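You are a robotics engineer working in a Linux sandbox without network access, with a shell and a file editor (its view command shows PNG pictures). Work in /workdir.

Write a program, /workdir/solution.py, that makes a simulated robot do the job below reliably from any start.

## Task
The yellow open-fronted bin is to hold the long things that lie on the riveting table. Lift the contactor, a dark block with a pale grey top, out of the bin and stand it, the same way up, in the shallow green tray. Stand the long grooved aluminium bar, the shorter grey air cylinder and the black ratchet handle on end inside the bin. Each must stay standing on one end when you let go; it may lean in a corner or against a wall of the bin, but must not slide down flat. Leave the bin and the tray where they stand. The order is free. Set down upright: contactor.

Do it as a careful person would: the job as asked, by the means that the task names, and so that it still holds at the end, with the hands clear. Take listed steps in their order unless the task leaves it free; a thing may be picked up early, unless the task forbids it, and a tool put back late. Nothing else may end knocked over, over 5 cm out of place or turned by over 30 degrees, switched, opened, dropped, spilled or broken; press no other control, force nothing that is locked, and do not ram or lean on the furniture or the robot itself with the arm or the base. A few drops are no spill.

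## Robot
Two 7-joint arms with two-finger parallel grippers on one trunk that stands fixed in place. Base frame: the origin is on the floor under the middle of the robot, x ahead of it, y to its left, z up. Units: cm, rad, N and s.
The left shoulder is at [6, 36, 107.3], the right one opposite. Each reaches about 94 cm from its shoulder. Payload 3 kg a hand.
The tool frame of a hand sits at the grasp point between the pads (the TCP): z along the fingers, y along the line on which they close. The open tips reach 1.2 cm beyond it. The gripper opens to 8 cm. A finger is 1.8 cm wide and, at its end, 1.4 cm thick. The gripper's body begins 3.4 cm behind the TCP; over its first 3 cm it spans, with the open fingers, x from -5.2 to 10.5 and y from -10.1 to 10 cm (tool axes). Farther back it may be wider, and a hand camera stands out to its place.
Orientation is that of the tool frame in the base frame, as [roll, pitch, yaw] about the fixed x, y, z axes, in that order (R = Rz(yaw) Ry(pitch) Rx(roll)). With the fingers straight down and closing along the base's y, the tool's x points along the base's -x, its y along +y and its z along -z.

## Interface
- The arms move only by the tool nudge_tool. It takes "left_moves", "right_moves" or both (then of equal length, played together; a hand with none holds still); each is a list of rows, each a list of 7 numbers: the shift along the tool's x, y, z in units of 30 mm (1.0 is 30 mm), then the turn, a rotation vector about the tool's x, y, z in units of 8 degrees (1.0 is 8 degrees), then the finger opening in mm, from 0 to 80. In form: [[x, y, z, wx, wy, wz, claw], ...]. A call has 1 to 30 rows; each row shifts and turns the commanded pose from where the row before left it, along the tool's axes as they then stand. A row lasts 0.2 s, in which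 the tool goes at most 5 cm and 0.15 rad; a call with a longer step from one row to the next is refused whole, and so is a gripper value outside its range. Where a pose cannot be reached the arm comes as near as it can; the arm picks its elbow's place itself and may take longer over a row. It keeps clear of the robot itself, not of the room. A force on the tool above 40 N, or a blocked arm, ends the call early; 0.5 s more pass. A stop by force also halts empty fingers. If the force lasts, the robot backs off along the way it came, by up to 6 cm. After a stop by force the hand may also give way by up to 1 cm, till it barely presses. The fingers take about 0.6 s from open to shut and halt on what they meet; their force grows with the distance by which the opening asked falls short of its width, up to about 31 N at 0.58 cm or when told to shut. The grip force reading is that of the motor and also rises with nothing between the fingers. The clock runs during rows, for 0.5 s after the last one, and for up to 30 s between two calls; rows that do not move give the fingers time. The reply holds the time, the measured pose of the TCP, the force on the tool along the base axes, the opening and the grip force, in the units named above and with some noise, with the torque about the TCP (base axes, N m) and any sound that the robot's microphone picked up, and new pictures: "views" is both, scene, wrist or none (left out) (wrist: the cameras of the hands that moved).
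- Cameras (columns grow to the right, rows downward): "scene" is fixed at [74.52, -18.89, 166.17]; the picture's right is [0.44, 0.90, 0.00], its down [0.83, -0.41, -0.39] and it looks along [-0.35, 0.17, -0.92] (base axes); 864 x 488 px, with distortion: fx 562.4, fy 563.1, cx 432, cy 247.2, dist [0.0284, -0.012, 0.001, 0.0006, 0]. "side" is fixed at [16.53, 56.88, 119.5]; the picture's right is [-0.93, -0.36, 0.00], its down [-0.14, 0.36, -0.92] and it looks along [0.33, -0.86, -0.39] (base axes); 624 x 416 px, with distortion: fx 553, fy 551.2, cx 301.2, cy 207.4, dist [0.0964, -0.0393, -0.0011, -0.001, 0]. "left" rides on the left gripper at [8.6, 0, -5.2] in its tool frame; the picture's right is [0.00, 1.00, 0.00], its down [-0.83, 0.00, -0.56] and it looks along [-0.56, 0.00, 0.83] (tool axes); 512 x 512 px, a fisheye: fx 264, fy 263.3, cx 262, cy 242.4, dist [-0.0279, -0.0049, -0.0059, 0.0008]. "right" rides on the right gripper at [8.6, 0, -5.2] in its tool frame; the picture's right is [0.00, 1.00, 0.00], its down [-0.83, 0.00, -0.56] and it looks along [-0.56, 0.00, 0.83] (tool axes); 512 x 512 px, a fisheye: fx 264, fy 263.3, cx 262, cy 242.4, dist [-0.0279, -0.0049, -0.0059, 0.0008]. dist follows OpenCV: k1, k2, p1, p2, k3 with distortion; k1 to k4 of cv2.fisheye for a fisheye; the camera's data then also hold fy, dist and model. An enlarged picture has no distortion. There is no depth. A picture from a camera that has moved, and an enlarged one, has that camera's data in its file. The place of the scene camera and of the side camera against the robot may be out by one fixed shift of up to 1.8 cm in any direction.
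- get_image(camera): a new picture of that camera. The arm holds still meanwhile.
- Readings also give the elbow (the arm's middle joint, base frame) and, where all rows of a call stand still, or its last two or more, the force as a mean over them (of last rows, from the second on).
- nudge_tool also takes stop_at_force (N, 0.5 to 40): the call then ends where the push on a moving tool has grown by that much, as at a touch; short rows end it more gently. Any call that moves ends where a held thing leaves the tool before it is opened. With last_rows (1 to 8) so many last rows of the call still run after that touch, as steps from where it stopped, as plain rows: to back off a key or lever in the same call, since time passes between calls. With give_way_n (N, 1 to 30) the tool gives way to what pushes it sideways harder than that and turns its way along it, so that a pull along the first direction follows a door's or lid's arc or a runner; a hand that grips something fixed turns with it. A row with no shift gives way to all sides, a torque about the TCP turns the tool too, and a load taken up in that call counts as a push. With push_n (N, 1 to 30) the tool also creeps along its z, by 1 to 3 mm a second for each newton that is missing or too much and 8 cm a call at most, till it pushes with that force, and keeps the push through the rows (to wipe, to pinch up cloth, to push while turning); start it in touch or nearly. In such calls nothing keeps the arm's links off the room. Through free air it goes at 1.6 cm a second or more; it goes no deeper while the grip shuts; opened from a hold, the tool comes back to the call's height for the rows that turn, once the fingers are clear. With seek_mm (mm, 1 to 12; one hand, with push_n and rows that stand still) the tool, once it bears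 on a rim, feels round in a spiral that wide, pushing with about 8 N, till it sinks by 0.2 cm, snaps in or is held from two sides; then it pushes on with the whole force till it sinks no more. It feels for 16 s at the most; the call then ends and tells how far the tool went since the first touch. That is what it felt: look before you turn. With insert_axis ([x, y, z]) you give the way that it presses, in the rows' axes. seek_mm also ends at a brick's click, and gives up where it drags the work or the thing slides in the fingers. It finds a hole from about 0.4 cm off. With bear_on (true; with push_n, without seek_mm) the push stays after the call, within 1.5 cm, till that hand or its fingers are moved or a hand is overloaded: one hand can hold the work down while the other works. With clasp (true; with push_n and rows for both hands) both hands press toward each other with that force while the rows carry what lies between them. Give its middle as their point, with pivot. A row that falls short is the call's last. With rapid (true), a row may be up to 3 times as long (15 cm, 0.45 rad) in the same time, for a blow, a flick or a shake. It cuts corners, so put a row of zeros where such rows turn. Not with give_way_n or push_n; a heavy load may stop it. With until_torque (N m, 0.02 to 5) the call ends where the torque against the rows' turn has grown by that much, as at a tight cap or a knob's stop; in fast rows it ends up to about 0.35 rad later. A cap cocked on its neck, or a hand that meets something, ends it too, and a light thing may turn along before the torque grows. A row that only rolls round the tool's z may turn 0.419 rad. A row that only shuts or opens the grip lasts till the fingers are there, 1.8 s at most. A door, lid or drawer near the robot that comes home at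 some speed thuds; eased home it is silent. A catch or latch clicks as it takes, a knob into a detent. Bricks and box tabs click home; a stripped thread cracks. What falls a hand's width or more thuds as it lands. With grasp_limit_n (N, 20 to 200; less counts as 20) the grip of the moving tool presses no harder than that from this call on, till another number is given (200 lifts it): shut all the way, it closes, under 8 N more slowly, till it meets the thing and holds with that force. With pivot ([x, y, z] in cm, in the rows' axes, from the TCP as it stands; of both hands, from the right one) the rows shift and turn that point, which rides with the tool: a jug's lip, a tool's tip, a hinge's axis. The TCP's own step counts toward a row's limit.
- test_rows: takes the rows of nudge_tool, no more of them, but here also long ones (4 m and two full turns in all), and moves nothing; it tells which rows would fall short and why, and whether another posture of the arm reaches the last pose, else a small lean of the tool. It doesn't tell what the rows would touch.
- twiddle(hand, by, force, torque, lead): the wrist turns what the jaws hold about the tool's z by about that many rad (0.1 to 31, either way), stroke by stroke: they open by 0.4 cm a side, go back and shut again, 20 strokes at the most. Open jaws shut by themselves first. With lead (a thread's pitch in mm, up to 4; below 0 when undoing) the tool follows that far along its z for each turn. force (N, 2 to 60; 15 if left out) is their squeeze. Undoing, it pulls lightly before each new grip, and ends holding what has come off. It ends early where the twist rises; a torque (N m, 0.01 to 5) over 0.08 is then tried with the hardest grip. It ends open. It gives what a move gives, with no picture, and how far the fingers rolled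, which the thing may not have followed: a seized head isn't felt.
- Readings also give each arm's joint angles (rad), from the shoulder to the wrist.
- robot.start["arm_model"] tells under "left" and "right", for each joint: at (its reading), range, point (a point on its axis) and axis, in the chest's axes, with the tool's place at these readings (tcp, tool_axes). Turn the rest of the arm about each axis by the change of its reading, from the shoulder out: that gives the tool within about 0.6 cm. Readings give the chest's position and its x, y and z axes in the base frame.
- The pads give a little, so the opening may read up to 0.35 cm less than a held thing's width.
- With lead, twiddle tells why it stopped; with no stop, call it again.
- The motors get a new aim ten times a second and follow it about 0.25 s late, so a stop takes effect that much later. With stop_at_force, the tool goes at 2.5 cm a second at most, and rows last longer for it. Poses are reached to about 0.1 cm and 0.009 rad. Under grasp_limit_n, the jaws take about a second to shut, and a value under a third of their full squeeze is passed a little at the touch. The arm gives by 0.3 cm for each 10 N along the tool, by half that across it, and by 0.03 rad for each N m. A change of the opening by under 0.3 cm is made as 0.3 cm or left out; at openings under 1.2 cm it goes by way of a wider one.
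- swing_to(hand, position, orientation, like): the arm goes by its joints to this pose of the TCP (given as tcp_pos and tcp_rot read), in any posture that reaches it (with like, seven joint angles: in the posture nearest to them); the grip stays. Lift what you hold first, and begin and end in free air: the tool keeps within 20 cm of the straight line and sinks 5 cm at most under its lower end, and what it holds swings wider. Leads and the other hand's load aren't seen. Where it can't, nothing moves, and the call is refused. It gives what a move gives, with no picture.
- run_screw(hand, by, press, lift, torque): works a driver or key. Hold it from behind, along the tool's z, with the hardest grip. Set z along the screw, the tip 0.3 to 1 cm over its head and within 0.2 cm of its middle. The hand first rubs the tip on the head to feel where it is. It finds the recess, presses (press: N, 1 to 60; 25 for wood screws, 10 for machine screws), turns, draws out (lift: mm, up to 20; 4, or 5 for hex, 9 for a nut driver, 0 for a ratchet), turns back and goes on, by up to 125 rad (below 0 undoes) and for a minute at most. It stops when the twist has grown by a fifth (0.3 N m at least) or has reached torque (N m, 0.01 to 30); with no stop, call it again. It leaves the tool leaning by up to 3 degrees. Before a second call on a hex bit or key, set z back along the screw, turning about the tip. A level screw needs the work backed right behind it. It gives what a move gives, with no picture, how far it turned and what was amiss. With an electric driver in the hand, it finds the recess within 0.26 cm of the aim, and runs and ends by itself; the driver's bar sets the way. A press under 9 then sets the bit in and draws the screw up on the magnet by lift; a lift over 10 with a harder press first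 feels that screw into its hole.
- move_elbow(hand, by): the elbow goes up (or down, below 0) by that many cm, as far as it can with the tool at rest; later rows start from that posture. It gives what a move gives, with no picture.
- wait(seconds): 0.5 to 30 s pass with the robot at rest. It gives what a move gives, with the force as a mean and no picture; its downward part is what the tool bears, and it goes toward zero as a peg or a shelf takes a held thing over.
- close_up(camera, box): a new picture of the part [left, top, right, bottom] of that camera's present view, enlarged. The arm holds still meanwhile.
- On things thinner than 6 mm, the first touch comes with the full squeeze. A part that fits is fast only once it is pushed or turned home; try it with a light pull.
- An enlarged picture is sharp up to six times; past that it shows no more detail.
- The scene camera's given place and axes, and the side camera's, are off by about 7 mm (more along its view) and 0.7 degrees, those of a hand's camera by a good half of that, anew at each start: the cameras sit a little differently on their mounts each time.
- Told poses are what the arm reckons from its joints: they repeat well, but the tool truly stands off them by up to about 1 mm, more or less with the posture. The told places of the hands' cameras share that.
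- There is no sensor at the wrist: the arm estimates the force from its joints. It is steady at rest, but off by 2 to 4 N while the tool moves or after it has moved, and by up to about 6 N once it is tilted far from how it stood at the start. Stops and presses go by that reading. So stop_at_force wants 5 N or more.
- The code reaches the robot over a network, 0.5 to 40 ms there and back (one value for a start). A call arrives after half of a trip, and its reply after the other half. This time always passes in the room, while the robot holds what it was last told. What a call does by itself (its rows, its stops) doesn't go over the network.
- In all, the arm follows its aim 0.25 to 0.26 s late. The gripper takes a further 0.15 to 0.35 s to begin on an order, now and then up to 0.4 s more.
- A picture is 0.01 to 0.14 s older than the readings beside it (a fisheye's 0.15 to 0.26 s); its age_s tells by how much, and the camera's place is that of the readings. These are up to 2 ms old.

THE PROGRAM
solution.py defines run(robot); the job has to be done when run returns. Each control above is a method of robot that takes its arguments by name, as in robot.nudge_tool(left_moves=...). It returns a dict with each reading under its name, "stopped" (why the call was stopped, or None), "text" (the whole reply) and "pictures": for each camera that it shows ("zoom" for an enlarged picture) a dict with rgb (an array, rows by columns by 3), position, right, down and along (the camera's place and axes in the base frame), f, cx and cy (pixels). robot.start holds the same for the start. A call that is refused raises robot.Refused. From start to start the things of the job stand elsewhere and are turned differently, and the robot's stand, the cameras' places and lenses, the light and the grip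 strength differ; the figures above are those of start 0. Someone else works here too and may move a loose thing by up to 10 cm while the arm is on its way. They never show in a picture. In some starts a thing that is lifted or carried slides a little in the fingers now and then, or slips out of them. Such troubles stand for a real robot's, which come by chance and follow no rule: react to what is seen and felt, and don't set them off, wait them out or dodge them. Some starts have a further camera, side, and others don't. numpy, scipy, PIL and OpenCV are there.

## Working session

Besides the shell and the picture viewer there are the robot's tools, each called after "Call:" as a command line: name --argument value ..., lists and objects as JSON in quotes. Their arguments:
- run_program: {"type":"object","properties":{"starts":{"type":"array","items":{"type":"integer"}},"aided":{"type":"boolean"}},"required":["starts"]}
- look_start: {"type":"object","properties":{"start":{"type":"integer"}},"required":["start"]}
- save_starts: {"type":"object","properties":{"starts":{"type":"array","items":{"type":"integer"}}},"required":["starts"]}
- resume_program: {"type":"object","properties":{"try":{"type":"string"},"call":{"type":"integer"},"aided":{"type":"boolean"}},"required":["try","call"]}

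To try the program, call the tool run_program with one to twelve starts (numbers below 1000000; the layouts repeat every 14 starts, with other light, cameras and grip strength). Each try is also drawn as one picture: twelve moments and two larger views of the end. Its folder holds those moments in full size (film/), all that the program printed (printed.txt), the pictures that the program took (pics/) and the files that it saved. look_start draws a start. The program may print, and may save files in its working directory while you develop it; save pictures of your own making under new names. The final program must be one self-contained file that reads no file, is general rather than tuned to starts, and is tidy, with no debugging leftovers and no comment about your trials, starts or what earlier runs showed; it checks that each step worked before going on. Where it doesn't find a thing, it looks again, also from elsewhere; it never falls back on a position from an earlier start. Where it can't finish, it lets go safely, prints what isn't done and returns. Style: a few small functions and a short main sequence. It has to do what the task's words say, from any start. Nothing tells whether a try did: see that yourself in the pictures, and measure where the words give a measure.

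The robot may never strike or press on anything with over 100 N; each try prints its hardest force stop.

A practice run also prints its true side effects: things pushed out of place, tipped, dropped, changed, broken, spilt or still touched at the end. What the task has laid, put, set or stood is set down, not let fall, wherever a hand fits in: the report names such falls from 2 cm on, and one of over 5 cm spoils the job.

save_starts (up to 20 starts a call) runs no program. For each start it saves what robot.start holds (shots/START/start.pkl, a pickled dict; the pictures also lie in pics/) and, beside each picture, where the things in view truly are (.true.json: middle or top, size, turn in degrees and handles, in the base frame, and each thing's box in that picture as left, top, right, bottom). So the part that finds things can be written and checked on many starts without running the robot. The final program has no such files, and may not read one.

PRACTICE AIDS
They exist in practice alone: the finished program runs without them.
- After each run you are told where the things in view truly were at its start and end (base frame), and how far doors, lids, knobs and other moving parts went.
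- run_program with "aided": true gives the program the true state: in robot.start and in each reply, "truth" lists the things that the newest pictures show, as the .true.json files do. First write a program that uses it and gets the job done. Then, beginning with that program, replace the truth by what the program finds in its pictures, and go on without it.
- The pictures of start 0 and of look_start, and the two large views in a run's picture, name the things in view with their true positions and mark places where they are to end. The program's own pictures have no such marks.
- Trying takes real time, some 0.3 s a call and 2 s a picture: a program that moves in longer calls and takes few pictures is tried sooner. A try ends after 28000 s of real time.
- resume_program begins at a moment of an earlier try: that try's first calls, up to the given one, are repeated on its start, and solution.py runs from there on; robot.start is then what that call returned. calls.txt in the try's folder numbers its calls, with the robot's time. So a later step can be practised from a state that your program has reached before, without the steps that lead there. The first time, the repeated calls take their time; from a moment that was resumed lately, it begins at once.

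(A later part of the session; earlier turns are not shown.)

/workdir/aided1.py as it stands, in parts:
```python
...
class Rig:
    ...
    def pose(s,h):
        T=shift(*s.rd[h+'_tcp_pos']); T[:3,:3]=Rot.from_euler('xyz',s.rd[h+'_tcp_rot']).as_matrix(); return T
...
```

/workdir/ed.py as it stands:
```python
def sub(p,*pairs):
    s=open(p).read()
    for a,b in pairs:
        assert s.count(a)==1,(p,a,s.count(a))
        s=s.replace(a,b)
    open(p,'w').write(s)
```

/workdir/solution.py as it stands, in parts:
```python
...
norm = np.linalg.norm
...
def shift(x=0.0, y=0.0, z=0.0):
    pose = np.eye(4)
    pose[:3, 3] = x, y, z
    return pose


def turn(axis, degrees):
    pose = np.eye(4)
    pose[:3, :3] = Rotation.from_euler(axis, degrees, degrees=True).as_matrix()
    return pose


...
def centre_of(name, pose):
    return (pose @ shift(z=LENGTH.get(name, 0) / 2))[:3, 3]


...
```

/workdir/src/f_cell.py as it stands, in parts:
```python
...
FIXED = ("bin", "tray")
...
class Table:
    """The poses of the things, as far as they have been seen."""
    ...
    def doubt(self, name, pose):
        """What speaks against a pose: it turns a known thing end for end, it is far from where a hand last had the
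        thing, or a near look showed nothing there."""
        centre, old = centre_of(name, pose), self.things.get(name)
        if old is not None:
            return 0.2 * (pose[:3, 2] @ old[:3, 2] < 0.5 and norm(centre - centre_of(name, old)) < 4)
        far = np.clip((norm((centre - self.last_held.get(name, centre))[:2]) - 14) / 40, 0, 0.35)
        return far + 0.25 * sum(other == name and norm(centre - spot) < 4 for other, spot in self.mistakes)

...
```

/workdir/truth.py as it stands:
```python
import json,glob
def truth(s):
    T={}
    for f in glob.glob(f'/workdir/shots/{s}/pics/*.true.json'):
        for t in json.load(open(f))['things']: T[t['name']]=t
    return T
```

```bash
cd /workdir && cat src/a_geom.py src/b_shapes.py src/d_arm.py
```

```text
"""Stand the contactor in the tray, then stand the bar, the ratchet handle and the air cylinder on end in the bin.

Things are found by laying the edges of their shapes over the pictures. A lying thing is gripped aslant near one end,
raised on its foot, carried low into the bin and lowered till it bears on the floor. Each step is checked by sight and
by the fingers, and is begun again from what is seen if it went wrong.
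"""
import itertools
from collections import namedtuple
from functools import cache, cached_property, partial

import cv2
import numpy as np
from scipy.spatial import ConvexHull
from scipy.spatial.transform import Rotation

inv = np.linalg.inv
norm = np.linalg.norm


# ---------------------------------------------------------------- poses (4 x 4, cm and degrees)

def shift(x=0.0, y=0.0, z=0.0):
    pose = np.eye(4)
    pose[:3, 3] = x, y, z
    return pose


def turn(axis, degrees):
    pose = np.eye(4)
    pose[:3, :3] = Rotation.from_euler(axis, degrees, degrees=True).as_matrix()
    return pose


def spin(axis, degrees):
    """One turn about the axis for each of the angles."""
    poses = np.tile(np.eye(4), (len(degrees), 1, 1))
    poses[:, :3, :3] = Rotation.from_rotvec(np.outer(degrees, axis), degrees=True).as_matrix()
    return poses


def apply(pose, points):
    return points @ np.swapaxes(pose[..., :3, :3], -1, -2) + pose[..., None, :3, 3]


def rotvec(pose):
    return Rotation.from_matrix(pose[..., :3, :3]).as_rotvec(degrees=True)


def heading(vector):
    return np.degrees(np.arctan2(vector[1], vector[0]))


def apart(a, b):
    """Distance and angle between two poses."""
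    return norm(a[:3, 3] - b[:3, 3]), norm(rotvec(inv(a) @ b))


def near(a, b, distance, angle):
    return bool(np.all(np.less(apart(a, b), (distance, angle))))


# ---------------------------------------------------------------- shapes

class Part:
    """A convex piece. tone: 1 has the thing's tint, -1 its opposite, 0 plain edges, None nothing to see.
    weight: how much its edges count in a picture."""

    def __init__(self, corners, tone=0, weight=1):
        self.corners, self.tone, self.weight = np.array(corners, float), tone, weight
        hull = ConvexHull(self.corners)
        self.planes = np.unique(hull.equations.round(5), axis=0)
        samples = []
        for i, j in itertools.combinations(range(len(hull.simplices)), 2):
            shared = np.intersect1d(hull.simplices[i], hull.simplices[j])
            faces = hull.equations[[i, j], :3]
            if len(shared) == 2 and faces[0] @ faces[1] < 0.999:
                a, b = self.corners[shared]
                count = int(np.ceil(norm(b - a) / 0.6))
                samples += [(a + (b - a) * (k + 0.5) / count, (b - a) / count, *faces) for k in range(count)]
        self.edges = np.array(samples)  # point, step along the edge, normals of its two faces

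    def distance(self, points):
        return (self.planes[:, :3] @ points.T + self.planes[:, 3:]).max(0)

    def hides(self, points, eye):
        """Does the piece lie between each point and the eye?"""
        here = points @ self.planes[:, :3].T + self.planes[:, 3] + 0.03
        there = self.planes[:, :3] @ eye + self.planes[:, 3] + 0.03
        cut = here / (here - there + 1e-12)
        return np.where(there < here, cut, 0).max(1).clip(0) < np.where(there >= here, cut, 1).min(1).clip(None, 1)


def span(value):
    return value if isinstance(value, tuple) else (-value, value)


def box(x, y, z, *look):
    return Part(list(itertools.product(span(x), span(y), span(z))), *look)


def prism(axis, ends, outline, *look):
    return Part([np.insert(np.array(corner, float), axis, end) for corner in outline for end in span(ends)], *look)


def circle(radius, a=0.0, b=0.0):
    return [(a + radius * np.cos(t), b + radius * np.sin(t)) for t in np.arange(12) * np.pi / 6]


def octagon(a, b, bevel):
    (a0, a1), (b0, b1) = span(a), span(b)
    return ([(u, v) for u in (a0, a1) for v in (b0 + bevel, b1 - bevel)]
            + [(u, v) for u in (a0 + bevel, a1 - bevel) for v in (b0, b1)])


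def fingers(gap):
    parts = []
    for s in (-1, 1):
        def across(*outline):
            return [(s * (gap / 2 + y), z) for y, z in outline]
        parts += [prism(0, 0.87, across((0.15, -0.46), (0.15, 1.05), (0.85, 1.05), (0.85, -0.46)), -1),
                  prism(0, 0.9, across((0.85, -0.46), (0.85, 1.15), (1.36, 1.15), (1.36, -0.46)), 1),
                  prism(0, 1.0, across((0.83, -0.46), (1.36, -0.46), (2.6, -2.15), (1.8, -2.15)), 1),
                  prism(0, 1.05, across((1.2, -2.15), (2.65, -2.1), (2.65, -3.4), (1.2, -3.4)), None)]
    return parts


SIDES = (-1, 1)
CHEEK = ((-11, 0), (-11, 5.2), (-5.5, 12.5), (11, 12.5), (11, 0))
# Origins lie under the middle of the foot. The bin opens toward its -y; a long thing's length is its z.
SHAPES = {
    "bin": [prism(0, (7.25 * s, 7.6 * s), CHEEK, 1) for s in SIDES]
    + [box((7.25 * s, 7.95 * s), (-5.5, 11), (11.3, 12.5), 1) for s in SIDES]
    + [box(7.6, (10.6, 11), (0, 12.5), 1), box(7.6, (-11, -10.6), (0, 5.2), 1), box(7.6, 11, (0, 0.4), None)],
    "tray": [box(7.9, (5.2 * s, 5.9 * s), (3.0, 3.7), 1) for s in SIDES]
    + [box((7.2 * s, 7.9 * s), 5.9, (3.0, 3.7), 1) for s in SIDES]
    + [box(7.6, (5.2 * s, 5.6 * s), (0, 3.0), None) for s in SIDES]
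    + [box((7.2 * s, 7.6 * s), 5.6, (0, 3.0), None) for s in SIDES] + [box(7.6, 5.6, (0, 0.3), None)],
    "tape": [prism(2, (0, 1.8), circle(3.1), 1)],
    "contactor": [box(2.15, 3.5, (0, 4.8), None), prism(1, 1.68, octagon(2.2, (4.5, 7.25), 0.25), 1)]
    + [prism(2, (4.8, 4.9), circle(0.3, x, 2.65 * s), 1) for x in (-1.45, -0.48, 0.48, 1.45) for s in SIDES],
    "bar": [box((0.4 * a, 1.5 * a), (0.41 * b, 1.46 * b), (0, 17.8), 1) for a in SIDES for b in SIDES]
    + [box(0.6, 0.6, (0, 17.8))],
    "cylinder": [box(1.4, 1.4, (0, 0.8)), prism(2, (0.8, 8.5), octagon(1.27, 1.27, 0.25)), box(1.4, 1.4, (8.5, 9.3)),
                 prism(2, (9.3, 11.9), circle(0.3), -1, 3), prism(2, (10.9, 11.4), circle(0.6), -1, 3)]
    + [prism(1, (2.05, 2.85), circle(0.47, 0, z), 1, 1.5) for z in (0.45, 8.8)],
    "ratchet": [prism(0, 1.1, octagon(1.28, (0.05, 7.95), 0.55), 1), box(0.45, 0.56, (7.9, 13.5), 1),
                prism(0, 1.1, circle(1.15, 0, 14.4), 1)],
}
TOPPLED = [box(2.15, 3.5, (0, 4.8)), SHAPES["contactor"][1]]
DARK, PALE = (-0.33,) * 3, (0.33,) * 3
TINTS = {"bin": (0.5, 0.3, -0.8), "tray": (-1.0, 1.4, -0.4), "tape": (0.8, -0.5, -0.3), "contactor": (0, 0.3, 0.7),
         "bar": PALE, "cylinder": DARK, "ratchet": DARK}
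LENGTH = {"contactor": 7.2, "bar": 17.8, "cylinder": 12.0, "ratchet": 15.7}
BALANCE = {"contactor": 3.3, "bar": 8.9, "cylinder": 4.7, "ratchet": 5.8}
LYING = {"bar": ((0, 1.5),), "ratchet": ((0, 1.1), (90, 1.28)),  # roll, height of the axis
         "cylinder": ((0, 1.4), (180, 1.4), (90, 1.4)), "contactor": ((0, 2.45),)}
PALM = box(2.2, 10.2, (-11, -3.4), None)
LONG = ("bar", "ratchet", "cylinder")
TABLE = 75.0


def centre_of(name, pose):
    return (pose @ shift(z=LENGTH.get(name, 0) / 2))[:3, 3]


def upright(pose):
    return pose[2, 2] > 0.7


def looks(name, pose):
    """The parts by which a thing is known in a picture. The contactor's dark base only helps once it has toppled."""
    return TOPPLED if name == "contactor" and not upright(pose) else SHAPES[name]


def resting(name, fallen):
    """The ways in which a thing rests on the table, with its middle over the origin. A fallen one may rest any way."""
    standing = [shift(z=TABLE + 0.3 * (name == "contactor"))]
    lying = [shift(z=TABLE + height) @ turn("y", 90) @ turn("z", roll) @ shift(z=-LENGTH[name] / 2)
             for roll, height in LYING.get(name, ())]
    return standing + lying if fallen else lying if name in LONG else standing


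BOUNDS = {name: box(*zip(corners.min(0), corners.max(0)))
          for name, corners in ((name, np.vstack([part.corners for part in parts])) for name, parts in SHAPES.items())}
RELEASE = {"contactor": 5.6, "bar": 5.2, "cylinder": 6.7, "ratchet": 4.6, "tape": 8.0}
TIPPING = {"bar": 9.0, "cylinder": 17.0, "ratchet": 11.0}  # the slant beyond which a standing thing falls over


# ---------------------------------------------------------------- the arms

class Trouble(Exception):
    """A step did not go as it should."""


def stance(position, course, tilt):
    """A hand with its fingers closing level: the camera is opposite the course, and rises with the tilt."""
    return shift(*position) @ turn("z", course) @ turn("y", 180 + tilt)


def course_of(hand):
    return heading(hand[:3, 1]) - 90


def raised(pose, height):
    return shift(z=height - pose[2, 3]) @ pose


def between(start, end, pivot=(0, 0, 0), step=3.0, long_way=False):
    """Hand poses after start, up to end, that take the pivot along a straight line."""
    yaw = (course_of(end) - course_of(start) + 180) % 360 - 180
    yaw -= 360 * np.sign(yaw) * long_way
    tilt = rotvec(inv(start) @ turn("z", -yaw) @ end)
    a, b = apply(start, np.array(pivot)), apply(end, np.array(pivot))
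    angle = np.hypot(yaw, norm(tilt))
    count = int(max((norm(b - a) + np.radians(angle) * norm(pivot)) / step, angle / 6.5)) + 1
    share = np.arange(1, count + 1) / count
    poses = spin((0, 0, yaw), share) @ start @ spin(tilt, share)
    poses[:, :3, 3] = a + share[:, None] * (b - a) - poses[:, :3, :3] @ pivot
    return poses


class Arm:
    """One arm: its readings, its geometry and its moves."""

    def __init__(self, robot, side):
        self.robot, self.side, self.model, self.tried = robot, side, robot.start["arm_model"][side], []
        self.sign = 1 if side == "left" else -1
        self.low, self.high = np.transpose(self.model["range"])
        self.chest = shift(*robot.start["chest position"])
        self.chest[:3, :3] = np.transpose(robot.start["chest axes"])
        self.tool = shift(*self.model["tcp"])
        self.tool[:3, :3] = np.transpose(self.model["tool_axes"])
        self.read(robot.start)
        self.calibrate(robot.start["pictures"][side])
        self.shoulder = apply(self.chest, np.array(self.model["point"][0]))[0]
        self.home, self.ready = self.halt(33, 52, 30), self.halt(38, 10, -40)

    def halt(self, ahead, aside, course):
        """A posture with the hand high over the table's level."""
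        return self.reach(self.joints[None], stance((ahead, aside * self.sign, 108), course * self.sign, 0), 40)[0][0]

    def read(self, reply):
        self.pose = shift(*reply[self.side + "_tcp_pos"])
        self.pose[:3, :3] = Rotation.from_euler("xyz", reply[self.side + "_tcp_rot"]).as_matrix()
        self.joints = np.array(reply[self.side + "_joint angles"])
        self.gap = reply[self.side + "_finger_gap"]
        return reply["stopped"]

    def chain(self, postures):
        """The hand's pose and the joints' points and axes in each posture."""
        frame, points, axes = np.tile(self.chest, (len(postures), 1, 1)), [], []
        for point, axis, angle in zip(self.model["point"], self.model["axis"], (postures - self.model["at"]).T):
            frame = frame @ shift(*point)
            points.append(frame[:, :3, 3])
            axes.append(frame[:, :3, :3] @ axis)
            frame = frame @ spin(axis, np.degrees(angle)) @ inv(shift(*point))
        return frame @ self.tool, np.stack(points, 1), np.stack(axes, 1)

    def reach(self, postures, target, rounds):
        """Bring each posture to the target with the least turning, as the arm does. Also tells which got there."""
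        for _ in range(rounds):
            hand, points, axes = self.chain(postures)
            miss = np.c_[(target - hand)[:, :3, 3] / 50, np.radians(rotvec(target @ inv(hand)))]
            effect = np.concatenate([np.cross(axes, hand[:, None, :3, 3] - points) / 50, axes], 2)
            damped = effect.swapaxes(1, 2) @ effect + 1e-3 * np.eye(6)
            step = (effect @ np.linalg.solve(damped, miss[..., None]))[..., 0]
            postures = np.clip(postures + step / (norm(step, axis=1, keepdims=True) / 0.5).clip(1), self.low, self.high)
        return postures, norm(miss, axis=1) < 0.02

    def spans(self, pose):
        return norm((pose @ shift(z=-21))[:3, 3] - self.shoulder) < 80.5

    def postures(self, target):
        """A spread of postures with the hand at the target."""
        spread = np.random.default_rng(0).uniform(-1, 1, (40, 7)) * (1.2, 0.5, 1.4, 0.5, 1.2, 0.7, 2.8)
        postures, there = self.reach(spread + (0, 0.2, 0, 1.9, 0, 1.0, -0.8), target, 25)
        return postures[there]

    def links(self, postures):
        """Middles of balls that cover the forearm and the wrist."""
        hand, points, _ = self.chain(postures)
        behind = apply(hand, np.array([(0, 0, -16), (0, 0, -22)]))
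        return np.concatenate([behind, np.linspace(points[:, 3], points[:, 4], 5, axis=1)], 1)

    def follow(self, postures, path, room):
        """Where each posture ends along the path, and how hard the way is for it (infinite where it fails)."""
        trail, strain = [], np.zeros(len(postures))
        for pose in path:
            postures, there = self.reach(postures, pose, 6 if room.lenient else 2)
            slack = np.minimum(postures - self.low, self.high - postures).min(1).clip(None, postures[:, 3] - 0.45)
            able = there & (slack > (0.03 if room.lenient else 0.09))
            strain = np.maximum(strain, np.where(able, 0.3 / slack.clip(0.01), np.inf))
            trail.append(postures)
            if np.isinf(strain).all():
                return postures, strain
        balls = self.links(np.concatenate(trail))
        free = room(balls, 11).reshape(len(path), len(postures), -1).min((0, 2)) - 6
        return postures, np.where(free > 0, strain + 0.3 * (4 - free).clip(0), np.inf)

    def play(self, path, gap, **options):
        """Move through the poses. Returns why the arm stopped, if it did."""
        for first in range(0, len(path), 30):
            poses = np.concatenate([[self.pose], path[first:first + 30]])
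            steps = inv(poses[:-1]) @ poses[1:]
            rows = np.c_[steps[:, :3, 3] / 3, rotvec(steps) / 8, np.full(len(steps), 10 * min(gap, 8))]
            stopped = self.read(self.robot.nudge_tool(**{self.side + "_moves": rows.tolist()}, **options))
            if stopped:
                return stopped
            if not near(self.pose, poses[-1], 0.8, 2):
                return "the arm fell short"

    def move(self, target, gap, step=3.0, **options):
        stopped = self.play(between(self.pose, target, step=step), gap, **options)
        if stopped:
            raise Trouble(stopped)

    def grip(self, gap):
        self.play([self.pose] * 3, gap)

    def swing(self, posture):
        """Turn the joints to the posture, in stages short enough to stay on the straight way."""
        stages = int(np.ceil(abs(posture - self.joints).max() / 1.3 - 0.02))
        for like in np.linspace(self.joints, posture, stages + 1)[1:]:
            hand = self.chain(like[None])[0][0]
            angles = Rotation.from_matrix(hand[:3, :3]).as_euler("xyz")
            stopped = self.read(self.robot.swing_to(hand=self.side, position=hand[:3, 3].tolist(),
                                                    orientation=angles.tolist(), like=like.tolist()))
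            if stopped:
                raise Trouble(stopped)

    def calibrate(self, picture):
        """Find where the hand's camera truly sits, from the open fingers in its picture."""
        score, seen = View(picture).fit(fingers(self.gap), PALE, self.pose, shifting, 1.3)
        self.camera_error = -(inv(self.pose) @ seen)[:3, 3] * (score > 0.6)

    def view(self):
        reply = self.robot.get_image(camera=self.side)
        return View(reply["pictures"][self.side], self.pose[:3, :3] @ self.camera_error,
                    [(fingers(self.gap) + [PALM], self.pose)])
```

```bash
cd /workdir && cat src/c_vision.py; ls runs | tail -30; tail -60 runs/035_start151/log.txt | cut -c1-170; sed -n 90,105p runs/035_start151/calls.txt | cut -c1-150; ls shots | tr '\n' ' '
```

```text
# ---------------------------------------------------------------- seeing

def blur(image, sigma):
    return cv2.GaussianBlur(image, (0, 0), sigma)


def edge_field(image, tint, grain):
    """Four channels: the edges' direction as a doubled angle, and the rise of the tint along x and y."""
    smooth = np.log(blur(image, grain) + 12)
    gx, gy = (cv2.Sobel(smooth, -1, dx, 1 - dx, scale=grain / 8) for dx in (1, 0))
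    tx, ty = gx @ np.float32(tint), gy @ np.float32(tint)
    plain = blur((gx ** 2 + gy ** 2).sum(2), 2.5 * grain) + 3 * 0.02 ** 2
    tinted = np.sqrt(blur(tx ** 2 + ty ** 2, 2.5 * grain) + 0.04 ** 2)
    return np.dstack([(gx ** 2 - gy ** 2).sum(2) / plain, 2 * (gx * gy).sum(2) / plain, tx / tinted, ty / tinted])


def edge_code(step, side):
    """What edge_field reads on an edge that runs along step, with the tint on the given side."""
    x, y = np.moveaxis(step / (norm(step, axis=-1, keepdims=True) + 1e-9), -1, 0)
    return np.stack([y * y - x * x, -2 * x * y, side * y, -side * x], -1)


def outline(parts, pose, eye, blockers=()):
    """The pieces of edge that the eye sees: their middles, steps, tinted sides and weights."""
    shown = [part for part in parts if part.tone is not None]
    point, step, face_a, face_b = np.concatenate([part.edges for part in shown]).transpose(1, 0, 2)
    tone, stress = np.concatenate([np.tile((part.tone, part.weight), (len(part.edges), 1)) for part in shown]).T
    own_eye = apply(inv(pose), eye)[0]
    ray = (own_eye - point) / norm(own_eye - point, axis=1, keepdims=True)
    a, b = (face_a * ray).sum(1) > 0, (face_b * ray).sum(1) > 0
    seen = (a != b) | (a & b & ((face_a * face_b).sum(1) < 0.6))
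    across = np.cross(step, ray)
    weight = norm(across, axis=1)
    side = np.sign((across * (face_a + face_b)).sum(1)) * (a != b)
    beyond = point + 0.1 * across * (side / (weight + 1e-9))[:, None] - 30 * ray
    for part in parts:
        seen &= ~part.hides(point + 0.04 * (face_a + face_b), own_eye)
        tone = tone * ~(part.hides(beyond, own_eye) & (tone == part.tone))
    for others, place in blockers:
        for part in others:
            seen &= ~part.hides(apply(inv(place) @ pose, point), apply(inv(place), eye)[0])
    across, weight = across[seen], weight[seen]
    alike = (across @ across.T / (np.outer(weight, weight) + 1e-9)) ** 2 @ weight
    return point[seen], step[seen], (side * tone)[seen], stress[seen] * weight * np.sqrt(weight.sum() / (alike + 3))


class View:
    """A picture with its camera. error is the camera's true place less the told one."""

    def __init__(self, picture, error=(0, 0, 0), blockers=()):
        self.camera, self.blockers, self.fields = picture, list(blockers), {}
        self.image = picture["rgb"].astype(np.float32)
        self.axes = np.array([picture["right"], picture["down"], picture["along"]])
        self.eye = np.array(picture["position"]) + error

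    def project(self, points):
        camera = self.camera
        x, y, z = np.moveaxis((points - self.eye) @ self.axes.T, -1, 0)
        k = camera.get("dist", np.zeros(5))
        if camera.get("model") == "fisheye":
            radius = np.hypot(x, y) + 1e-9
            angle = np.arctan2(radius, z)
            scale = np.where(angle < 1.05, angle * np.polyval([*k[3::-1], 1], angle ** 2), 9) / radius
            u, v = x * scale, y * scale
        else:
            x, y = x / z.clip(1), y / z.clip(1)
            r2 = (x * x + y * y).clip(0, 2)
            scale = np.polyval([k[4], k[1], k[0], 1], r2)
            u = x * scale + 2 * k[2] * x * y + k[3] * (r2 + 2 * x * x)
            v = y * scale + 2 * k[3] * x * y + k[2] * (r2 + 2 * y * y)
        focal = camera["f"], camera.get("fy", camera["f"])
        return np.float32(np.stack([u, v], -1) * focal + (camera["cx"], camera["cy"]))

    def shows(self, points):
        pixels = self.project(points)
        return ((pixels > 2) & (pixels < np.array(self.image.shape[1::-1]) - 3)).all(-1)

    def field(self, tint, grain, spread):
        if (tint, grain) not in self.fields:
            self.fields[tint, grain] = edge_field(self.image, tint, grain)
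        return blur(self.fields[tint, grain], spread) if spread > 0.5 else self.fields[tint, grain]

    def fit(self, parts, tint, pose, moves, reach, blockers=()):
        """Shift and turn the pose, by moves(offsets), till the shape lies on the picture's edges. Returns how well
        it does so, which is less for a partly hidden shape, and the pose."""
        scale = self.camera["f"] / norm(apply(pose, np.mean([part.corners.mean(0) for part in parts], 0)) - self.eye)
        grain = max(0.8, round(0.07 * scale, 1))
        offsets = np.array(list(itertools.product(np.linspace(-1, 1, 5), repeat=3)))
        for level in itertools.count():
            if level % 2 == 0:
                point, step, side, weight = outline(parts, pose, self.eye, [*self.blockers, *blockers])
                weight = weight * self.shows(apply(pose, point))
                if weight.sum() < 3:
                    return 0.0, pose
            poses = moves(pose, offsets * reach)
            start, end = self.project(apply(poses, point - step / 2)), self.project(apply(poses, point + step / 2))
            read = cv2.remap(self.field(tint, grain, 0.2 * reach * scale), (start + end) / 2, None, cv2.INTER_LINEAR)
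            scores = (read * edge_code(end - start, side)).sum(2) @ weight / (weight @ (1 + abs(side)) + 5)
            pose, reach = poses[scores.argmax()], reach * 0.55
            if reach < 0.06:
                return scores.max() * np.sqrt(weight.sum() / outline(parts, pose, self.eye)[3].sum()), pose

    def search(self, name, rest, centre, reach, count):
        """Likely poses of a thing that rests like this somewhere round centre, the best first."""
        cell, half, parts = 0.3, 48, looks(name, rest)
        corners = apply(rest, np.concatenate([part.corners for part in parts if part.tone is not None]))
        level = corners[:, 2].max() - 0.5
        line = np.arange(-reach - half * cell, reach + half * cell, cell)
        ground = np.stack(np.broadcast_arrays(centre[0] + line, centre[1] + line[:, None], level), -1)
        flat = cv2.remap(self.image, self.project(ground), None, cv2.INTER_LINEAR, borderMode=cv2.BORDER_REPLICATE)
        field = cv2.split(blur(edge_field(flat, TINTS[name], 0.7), 0.8) * self.shows(ground)[..., None].astype("f"))
        point, step, side, weight = outline(parts, rest, np.array([0.0, 0.0, 5000.0]))
        weight = weight * (apply(rest, point)[:, 2] > level - 2.4)
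        found = []
        for yaw in range(0, 360, 5):
            pose = turn("z", yaw) @ rest
            column, row = np.round(apply(pose, point)[:, :2] / cell).astype(int).T + half
            kernel = np.zeros((2 * half + 1, 2 * half + 1, 4), np.float32)
            np.add.at(kernel, (row, column), edge_code((step @ pose[:3, :3].T)[:, :2], -side) * weight[:, None])
            score = sum(cv2.filter2D(f, -1, k) for f, k in zip(field, cv2.split(kernel)) if k.any())
            score = score[half:-half, half:-half].copy()
            for _ in range(3):
                _, best, _, (i, j) = cv2.minMaxLoc(score)
                cv2.circle(score, (i, j), 10, 0, -1)
                found.append((best, shift(*ground[j + half, i + half, :2]) @ pose))
        poses = []
        for _, pose in sorted(found, key=lambda item: -item[0]):
            if len(poses) < count and all(apart(pose, other)[0] > 2.5 or apart(pose, other)[1] > 25 for other in poses):
                poses.append(pose)
        return poses


def shifting(pose, offsets):
    steps = np.tile(np.eye(4), (len(offsets), 1, 1))
    steps[:, :3, 3] = offsets
    return pose @ steps


def sliding(name):
    """The moves of a thing on level ground."""
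    def moves(pose, offsets):
        middle = shift(*centre_of(name, pose))
        return shifting(middle, offsets * (1, 1, 0)) @ spin((0, 0, 1), 7 * offsets[:, 2]) @ inv(middle) @ pose
    return moves


def slipping(hand):
    """The moves of a long thing between the pads of this hand: round the pads, across and lengthwise."""
    def moves(pose, offsets):
        turned = spin((0, 1, 0), 7 * offsets[:, 0]) @ inv(hand) @ pose
        return hand @ shifting(np.eye(4), offsets * (0, 0.4, 0)) @ shifting(turned, offsets * (0, 0, 1))
    return moves
029_start130
030_start130
031_start133
032_start136
032_start137
032_start138
032_start139
032_start140
032_start141
032_start142
032_start143
032_start144
032_start145
032_start146
032_start147
035_start148
035_start149
035_start150
035_start151
035_start152
035_start153
035_start154
035_start155
035_start156
035_start157
035_start158
035_start159
037_start151
038_start151
038_start156
90 265.1 s get_image
91 271.1 s nudge_tool
92 271.1 s get_image
93 276.3 s nudge_tool
94 278.0 s nudge_tool
95 278.0 s get_image
96 286.1 s nudge_tool
97 286.8 s nudge_tool
98 288.6 s nudge_tool
99 290.1 s nudge_tool
100 292.2 s swing_to
101 294.4 s swing_to
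102 294.4 s get_image
103 307.2 s swing_to
104 307.2 s get_image
105 313.8 s swing_to
0 1 10 102 103 11 110 111 116 117 119 12 123 124 13 130 133 138 139 14 142 143 144 145 147 148 15 150 151 154 156 16 17 18 19 2 3 4 5 6 7 8 9 tail: cannot open 'runs/035_start151/log.txt' for reading: No such file or directory
```

```bash
cd /workdir && ls runs/035_start151 runs/037_start151; cat runs/035_start151/printed.txt | cut -c1-200; cat runs/037_start151/log.txt 2>/dev/null | head -30 | cut -c1-200; cat p23.py | head -40; cat p25.py
```

```text
runs/035_start151:
calls.txt
film
film.png
pics
printed.txt
solution.py

runs/037_start151:
calls.txt
film
film.png
log.txt
pics
printed.txt
rec.pkl
solution.py
Starting the step again: the cylinder slipped out
Not done: the cylinder is not seen standing in its place
[  290  775] cal left [-0.24 -0.22  0.38] 1.09
[  290  775] cal right [ 0.12 -0.8   0.17] 1.14
[  294  787]   p1 locate bin ok 0.97/0.52 d101 
[  294  789]   p1 locate tray ok 0.86/0.55 d101 err[0.1, -0.3] yaw0.1 tilt0
[  294  790]   p1 locate tape ok 1.06/0.00 d106 
[  294  792]   p1 locate contactor ok 1.09/0.37 d98 err[0.3, -0.3, -0.0] yaw0.9 tilt0
[  294  794]   p1 locate bar NO 0.59/0.53 d97 err[-7.6, 3.5, -7.8] yaw29.2 tilt90 est0
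[  294  801]   p1 locate cylinder ok 0.65/0.39 d96 err[0.4, -0.1, 0.1] yaw-0.3 tilt0
[  294  805]   p1 locate ratchet NO 0.60/0.58 d111 err[23.7, -1.7, -6.9] yaw-58.0 tilt90 est0
[  320  870]   p2 locate bin ok 0.94/0.43 d33 err[0.0, -0.3] yaw0.2 tilt0
[  324  883]   p3 locate cylinder ok 0.66/0.36 d32 err[0.0, -0.3, 0.1] yaw-0.3 tilt0
[  324  883] [[ -0.    -1.    -0.04   9.43]
 [  0.    -0.04   1.   -12.3 ]
 [ -1.     0.     0.     1.4 ]
 [  0.     0.     0.     1.  ]]
[  324  883] 3 90 -32 0.6 0.79
[  324  883] 3 90 -32 1.0 0.79
[  324  883] 3 90 -38 0.6 0.79
[  324  883] 3 90 -38 1.0 1.19
[  324  883] 3 -90 -32 0.6 -0.18
[  324  883] 3 -90 -32 1.0 -0.21
[  324  883] 3 -90 -38 0.6 -0.17
[  324  883] 3 -90 -38 1.0 -0.19
[  324  883] 4.5 90 -32 0.6 0.11
[  324  883] 4.5 90 -32 1.0 0.51
[  324  883] 4.5 90 -38 0.6 0.73
[  324  883] 4.5 90 -38 1.0 0.87
[  324  883] 4.5 -90 -32 0.6 -0.18
[  324  883] 4.5 -90 -32 1.0 -0.33
[  324  883] 4.5 -90 -38 0.6 -0.25
from pic import *
from truth import truth
W=tworld(truth(156).values()); run='035_start156'
F=[]; f0=View.fit
def fit(s,*a,**k):
    r=f0(s,*a,**k); F.append(r); return r
View.fit=fit
def show(n,p):
    print(n,p is not None and (centre_of(n,p)-centre_of(n,W[n])).round(1),[(round(float(s),2),centre_of(n,q)[:2].round(1).tolist(),round(heading(q[:3,0]))) for s,q in sorted(F,key=lambda f:-f[0])[:4]]); F.clear()
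v=load(run,'003_scene'); t=Table(None,[])
for n in SHAPES:
    p=t.locate(v,n,(58,0),42); show(n,p)
    if p is not None: t.things[n]=p; t.seen_from[n]=np.inf
t.ground=np.zeros((1,2)); pickle.dump(dict(t.things),open('w156a.pkl','wb'))
v=loadh(run,'008_right',6); F.clear()
for n in ('bin','tray','contactor'):
    print(t.review(v,n)); show(n,t.things[n])
pickle.dump(dict(t.things),open('w156b.pkl','wb'))
cv2.imwrite('m.png',draw(v,[(SHAPES[n],p) for n,p in t.things.items()]))
from p1 import *
# things lying along the bin's walls: is there a way out?
def only(arms,W,n,ground):
    out=[]
    for k in range(4):
        t=time.time(); p=next_plan(arms,W,[n],ground)
        if not p: out.append(f'NONE {time.time()-t:.0f}s'); break
        if isinstance(p,Drag):
            W[n]=p.step@W[n]; out.append(f'drag{norm(p.step[:3,3]):.0f}{p.arm.side[0]} g{p.grasp.cost:.1f} {time.time()-t:.0f}s'); continue
        out.append('fin' if p.final else 'relay'); break
    return ' '.join(out)
for s in map(int,sys.argv[1:]):
    arms,W0=setup(s); ground=ground_of(W0); o=[]
    for n,x,y,yaw in (('cylinder',9.2,-6.2,93),('cylinder',12,-4,-80),('ratchet',9.2,-4,90),('bar',9.4,-3,90),('bar',0,-12.8,0)):
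        W={k:v for k,v in W0.items() if k in('bin','tray','tape')}
        W[n]=W['bin']@shift(x,y,-TABLE)@turn('z',yaw)@resting(n,False)[0]
        t=Table(None,[]); t.things=W
        o.append(only(arms,W,n,ground) if t.possible(n,W[n]) else '-')
    print(s,' | '.join(o),flush=True)
```

```bash
cd /workdir && grep -n "tray" runs/038_start151/log.txt | cut -c1-150; cat runs/037_start151/solution.py | tail -60 | head -30
```

```text
4:[    6   22]   p1 locate tray ok 0.95/0.57 d102 err[0.3, -0.4] yaw0.3 tilt0
20:[   58  193]   p7 locate tray ok 0.90/0.58 d18 err[0.2, -0.1] yaw0.3 tilt0
23:[   66  231]   p8 locate tray ok 0.95/0.56 d15 err[0.2, -0.1] yaw0.6 tilt0
87:[  420 1578]   p40 locate tray ok 0.66/0.00 d40 err[0.7, -0.8] yaw-0.9 tilt0
90:[  425 1605]   p41 locate tray ok 0.67/0.00 d40 err[0.6, -0.7] yaw-0.7 tilt0
93:[  430 1627]   p42 locate tray ok 0.67/0.00 d40 err[0.6, -0.8] yaw-0.6 tilt0
95:[  435 1657]   p43 locate tray NO 0.33/0.00 d40 err[-0.1, -2.2] yaw7.3 tilt0
98:[  444 1701]   p44 locate tray NO 0.13/0.00 d37 err[-3.9, 0.1] yaw52.9 tilt0
_wrap(View,'fit',lambda r,v,parts,*a:_F.append(r))
def _loc(r,c,view,n,*a):
    F=sorted(_F,key=lambda f:-f[0]); _F.clear()
    far=[f for f in F if norm(centre_of(n,f[1])-centre_of(n,F[0][1]))>1.2]
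    print(f"  p{_S['pic']} locate {n} {'ok' if r is not None else 'NO'} {F[0][0] if F else 0:.2f}/{far[0][0] if far else 0:.2f} d{norm(centre_of(n,F[0][1])-view.eye) if F else 0:.0f}",_err(n,F[0][1] if F else None))
_wrap(Table,'locate',_loc)
def _held(r,c,view,arm,n,held):
    F=list(_F); _F.clear(); o=''
    for f in ([F[0],max(F,key=lambda f:f[0])] if F else []):
        now=inv(arm.pose)@f[1]; o+=f' {f[0]:.2f} a{rotvec(now@inv(held))[1]:.1f} s{(inv(held)-inv(now))[2,3]:.1f} |'
    print(f"  p{_S['pic']} held {n}{o}",'CHANGED' if r is not held else '',f'gap{arm.gap} z{(arm.pose@r)[2,3]-TABLE:.1f}',_err(n,arm.pose@r))
_wrap(Table,'in_hand',_held)
_wrap(globals(),'next_plan',lambda p,*a:print('PLAN',p and (p.name,p.arm.side,f'PUSH{p.length}' if isinstance(p,Push) else 'final' if p.final else 'RELAY',round(p.grasp.cost,1),p.posture.round(1).tolist())))
_wrap(globals(),'restoring_plan',lambda p,*a:p and print('PLAN RESTORE',p.arm.side,p.cost))
_wrap(globals(),'pick',lambda r,c,p:print('  picked gap',p.arm.gap,'q',p.arm.joints.round(1).tolist()))
def _st(r,c,view,n):
    print(f"  p{_S['pic']} stands",n,r,round(_F[-1][0],2),_err(n,c.things.get(n))); _F.clear()
_wrap(Table,'stands',_st)
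_wrap(globals(),'touch_down',lambda r,a,p:print('  touch',r,round(a.pose[2,3]-p[2,3],2)))
_wrap(globals(),'best_way',lambda r,a,ps,st,n,start,held,*x:r and a.gap<4.8 and len(ps)==1 and print('  way',len(r.carry),'top',round((r.carry@held)[:,2,3].max()-TABLE,1),'at',(inv(_S['cell'].things['bin'])@r.place@held)[:2,3].round(1)))
_wrap(Arm,'calibrate',lambda r,a,p:(print('cal',a.side,a.camera_error.round(2),round(_F[-1][0],2)),_F.clear()))
_wrap(Arm,'play',lambda r,a,path,gap:r=='the arm fell short' and print('   SHORT',np.round(apart(a.pose,path[-1]),1),a.joints.round(2).tolist()))
_view=Arm.view
def _v(a):
    v=_view(a); _S['rec'].append(dict(pic=_S['pic'],cam={k:x for k,x in v.camera.items() if k!='rgb'},eye=v.eye,pose=a.pose,q=a.joints,gap=a.gap,side=a.side,truth=_S['truth'],things=dict(_S['cell'].things),done=set(_S['cell'].placed))); return v
Arm.view=_v
_wrap(Table,'__init__',lambda r,c,*a:_S.update(cell=c))
_run=run
def run(robot):
    try: _run(_Robot(robot))
```

```bash
cd /workdir && sed -n 80,105p runs/038_start151/log.txt | cut -c1-150
```

```text
[  380 1425] PLAN ('cylinder', 'right', 'final', 0, [0.6, -0.4, -0.6, 2.6, 0.4, 1.4, 0.8])
[  390 1456]   p36 locate cylinder ok 0.72/0.48 d35 err[0.1, -0.1, 0.1] yaw-0.5 tilt0
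[  396 1477]   p37 locate cylinder ok 0.76/0.57 d20 err[0.2, -0.2, 0.1] yaw-0.5 tilt0
[  403 1498]   p38 locate cylinder ok 0.95/0.71 d14 err[0.1, -0.1, 0.1] yaw-0.0 tilt0
[  411 1525]   p39 locate cylinder ok 0.93/0.67 d10 err[0.1, -0.1, 0.0] yaw-0.4 tilt0
[  411 1525]   picked gap 2.7 q [0.6, 0.4, -0.5, 2.6, 0.9, 1.0, 0.1]
[  411 1526]   way 27 top 8.0 at [ 0.  -5.8]
[  420 1578]   p40 locate tray ok 0.66/0.00 d40 err[0.7, -0.8] yaw-0.9 tilt0
[  420 1579]   p40 held cylinder 0.73 a0.6 s-0.1 | 0.75 a0.0 s-0.1 |  gap2.7 z7.8 err[-0.0, -0.1, 0.2] yaw0.3 tilt54 est54
[  420 1580]   way 12 top 8.1 at [ 0.  -5.8]
[  425 1605]   p41 locate tray ok 0.67/0.00 d40 err[0.6, -0.7] yaw-0.7 tilt0
[  425 1606]   p41 held cylinder 0.72 a0.6 s-0.1 | 0.72 a0.6 s-0.1 |  gap2.7 z7.9 err[-0.0, 0.0, 0.1] yaw0.3 tilt54 est54
[  425 1606]   way 12 top 8.2 at [ 0.  -5.8]
[  430 1627]   p42 locate tray ok 0.67/0.00 d40 err[0.6, -0.8] yaw-0.6 tilt0
[  430 1628]   p42 held cylinder 0.74 a-0.4 s-0.2 | 0.75 a-0.4 s-0.1 |  gap2.7 z7.9 err[0.0, -0.0, 0.2] yaw0.3 tilt54 est54
[  435 1657]   p43 locate tray NO 0.33/0.00 d40 err[-0.1, -2.2] yaw7.3 tilt0
[  435 1659]   p43 held cylinder 0.37 a-14.8 s0.7 | 0.57 a36.5 s-1.1 |  gap2.7 z3.0 err[-0.0, 0.0, 0.1] yaw-10.9 tilt90 est90
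[  443 1695]   touch True 0.18
[  444 1701]   p44 locate tray NO 0.13/0.00 d37 err[-3.9, 0.1] yaw52.9 tilt0
[  444 1701]   p44 held cylinder  gap2.7 z0.6 err[-0.1, 0.1, 0.1] yaw-15.1 tilt90 est90
[  450 1722]   p45 stands cylinder True 0.56 err[-0.1, 0.1, 0.0] yaw-66.6 tilt90 est90
[  450 1722] PLAN None
[  455 1737]   p46 stands bar True 0.92 err[-0.0, -0.0, 0.0] yaw-51.9 tilt90 est90
[  455 1737]   p46 stands contactor True 1.1 err[-0.0, -0.0, -0.0] yaw0.3 tilt0
[  455 1737]   p46 stands cylinder True 0.61 err[-0.1, 0.1, 0.0] yaw-66.6 tilt90 est90
[  455 1737]   p46 stands ratchet True 0.62 err[0.1, -0.0, 0.0] yaw-71.2 tilt90 est90
```

```bash
cd /workdir && python3 - <<'P'
from ed import sub
sub('src/f_cell.py',
("""        centre, old = centre_of(name, pose), self.things.get(name)
        if old is not None:
            return 0.2 * (pose[:3, 2] @ old[:3, 2] < 0.5 and norm(centre - centre_of(name, old)) < 4)""",
"""        centre, old, axis = centre_of(name, pose), self.things.get(name), 0 if name in FIXED else 2
        if old is not None:
            return 0.2 * (pose[:3, axis] @ old[:3, axis] < 0.5 and norm(centre - centre_of(name, old)) < 4)"""))
P
cat > /tmp/preset.txt <<'P'
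_ti=Table.__init__
def _tj(s,*a):
    _ti(s,*a); s.fallen={"cylinder"}
_fm=Table.find_missing
def _fn(s):
    if not s.things:
        s.sought={"bar","ratchet"}
        _fm(s)
        s.placed={"bar","ratchet","contactor"}
        for n,(x,y,yaw) in dict(bar=(67.1,-12.1,-136),ratchet=(66.3,-4.6,-136)).items():
            s.things[n]=shift(x,y,75.4)@turn("z",yaw); s.seen_from[n]=np.inf
        s.sought=set()
    _fm(s)
Table.__init__=_tj; Table.find_missing=_fn
P
./resume.sh 151 "$(cat /tmp/preset.txt)" && tail -22 solution.py | cut -c1-120 | tail -15
```

```text
1326 solution.py
_Robot.__init__=_j
_ti=Table.__init__
def _tj(s,*a):
    _ti(s,*a); s.fallen={"cylinder"}
_fm=Table.find_missing
def _fn(s):
    if not s.things:
        s.sought={"bar","ratchet"}
        _fm(s)
        s.placed={"bar","ratchet","contactor"}
        for n,(x,y,yaw) in dict(bar=(67.1,-12.1,-136),ratchet=(66.3,-4.6,-136)).items():
            s.things[n]=shift(x,y,75.4)@turn("z",yaw); s.seen_from[n]=np.inf
        s.sought=set()
    _fm(s)
Table.__init__=_tj; Table.find_missing=_fn
```

Call:
resume_program --try "035_start151" --call 99 --aided true

```text
start 151: the program ran to its end; ended at 440 s after 42 calls; force stops 0; side effects: none; picture: runs/039_start151/film.png
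truly, at the start (base frame, cm): contactor middle [63.6, -4.2, 79.0], turned -135.0 degrees; done tray top [55.8, -32.0, 75.3], turned 43.0 degrees; air cylinder middle [35.6, -24.2, 76.3], turned -45.0 degrees; profile offcut middle [46.5, -5.3, 76.5], turned 150.0 degrees; ratchet handle middle [36.9, -14.3, 76.1], turned 109.0 degrees; stacking bin middle [65.1, -5.6, 81.2], turned -135.0 degrees; insulating tape middle [77.1, 6.4, 75.9], turned -135.0 degrees; finished parts tray middle [55.8, -32.0, 76.8], turned 43.0 degrees; spin riveter air valve middle [64.1, -46.2, 81.1], turned to 0.0 degrees (shut 0.0, open 90.0); spin riveter peening head middle [89.8, -53.0, 98.9], slid to 0.0 (shut 0.0, open 6.0)
truly, at the end (base frame, cm): contactor middle [56.0, -32.8, 78.9], turned -47.0 degrees; done tray top [55.8, -32.0, 75.3], turned 43.0 degrees; air cylinder middle [54.5, -8.1, 76.3], turned -41.0 degrees; bin top [65.4, -5.8, 75.4], turned -134.0 degrees; profile offcut middle [67.1, -12.1, 84.3], turned -76.0 degrees; ratchet handle middle [66.3, -4.6, 83.2], turned -76.0 degrees; spin riveter air valve middle [64.1, -46.2, 81.1], turned to 0.0 degrees (shut 0.0, open 90.0); finished parts tray middle [55.8, -32.0, 76.8], turned 43.0 degrees
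truly, parts that move: spin riveter air valve turns from 0 (shut) to 90 (open) degrees: 0 at the start, 0 to 0 on the way, 0 at the end; spin riveter peening head slides from 0 (shut) to 60 (open) mm: 0 at the start, 0 to 0 on the way, 0 at the end
```

```bash
cd /workdir && cat runs/039_start151/log.txt | cut -c1-170
```

```text
[  290    5] cal left [-0.2  -0.24  0.37] 1.09
[  290    5] cal right [ 0.16 -0.74  0.16] 1.14
[  295   20]   p1 locate bin ok 0.97/0.56 d101 
[  295   22]   p1 locate tray ok 0.88/0.58 d101 err[0.2, -0.3] yaw0.3 tilt0
[  295   24]   p1 locate tape ok 1.04/0.00 d106 
[  295   26]   p1 locate contactor ok 1.11/0.35 d98 err[0.3, -0.3, -0.0] yaw0.3 tilt0
[  295   29]   p1 locate bar NO 0.53/0.51 d100 err[-1.5, -2.8, -7.8] yaw32.2 tilt90 est0
[  295   37]   p1 locate cylinder ok 0.65/0.39 d96 err[0.4, -0.1, 0.1] yaw-0.3 tilt0
[  295   40]   p1 locate ratchet NO 0.65/0.60 d104 err[5.0, -20.4, -6.9] yaw-58.6 tilt90 est0
[  295   43] PLAN ('cylinder', 'left', 'RELAY-DRAG7', 0.8, [-1.4, -0.6, 2.1, 1.8, 0.2, 1.1, 1.5])
[  330  100]   p2 locate bin ok 0.71/0.00 d35 err[0.0, -0.1] yaw-1.6 tilt0
[  330  103]   p2 locate cylinder ok 0.75/0.38 d29 err[-0.0, -0.3, 0.1] yaw0.0 tilt0
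[  336  116]   p3 locate cylinder ok 0.82/0.42 d18 err[0.2, -0.1, 0.1] yaw0.7 tilt0
[  336  116] Starting the step again: the cylinder has to be taken another way
[  343  133] PLAN ('cylinder', 'left', 'RELAY-DRAG7', 0.9, [0.3, 0.4, 0.6, 1.8, -0.7, 1.2, -1.1])
[  353  155]   p4 locate bin ok 0.93/0.00 d37 err[0.0, 0.2] yaw-0.0 tilt0
[  353  156]   p4 locate tape ok 1.07/0.00 d42 err[0.1, 0.4] yaw-43.8 tilt0
[  353  159]   p4 locate cylinder NO 0.52/0.27 d34 err[0.2, 0.4, 0.1] yaw-0.3 tilt0
[  353  159] Starting the step again: the cylinder is not where it was
[  361  185]   p5 locate cylinder NO 0.66/0.36 d96 err[-0.1, -0.2, 0.1] yaw-0.2 tilt0
[  370  213]   p6 locate cylinder NO 0.36/0.31 d45 err[10.2, 32.6, 4.7] yaw41.0 tilt0
[  382  248]   p7 locate cylinder NO 0.52/0.34 d44 err[0.1, -0.1, 0.1] yaw-0.4 tilt0
[  392  284]   p8 locate cylinder NO 0.60/0.20 d31 err[0.2, -0.3, 0.1] yaw-0.7 tilt0
[  402  316]   p9 locate cylinder NO 0.70/0.43 d36 err[-0.1, -0.3, 0.1] yaw-0.1 tilt0
[  415  356]   p10 locate cylinder NO 0.00/0.00 d0 
[  428  400]   p11 locate cylinder NO 0.72/0.23 d43 err[0.0, -0.1, 0.1] yaw0.1 tilt0
[  428  400] PLAN None
[  438  425]   p12 stands contactor True 1.11 err[-0.2, -0.4, -0.0] yaw0.3 tilt0
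[  438  425]   p12 stands bar True 0.89 err[-0.5, -0.0, 0.0] yaw76.0 tilt90 est90
[  438  425]   p12 stands ratchet True 0.51 err[-0.5, -0.0, 0.0] yaw76.0 tilt90 est90
[  440  428] Not done: the cylinder is not seen standing in its place
[  440  428] END
```

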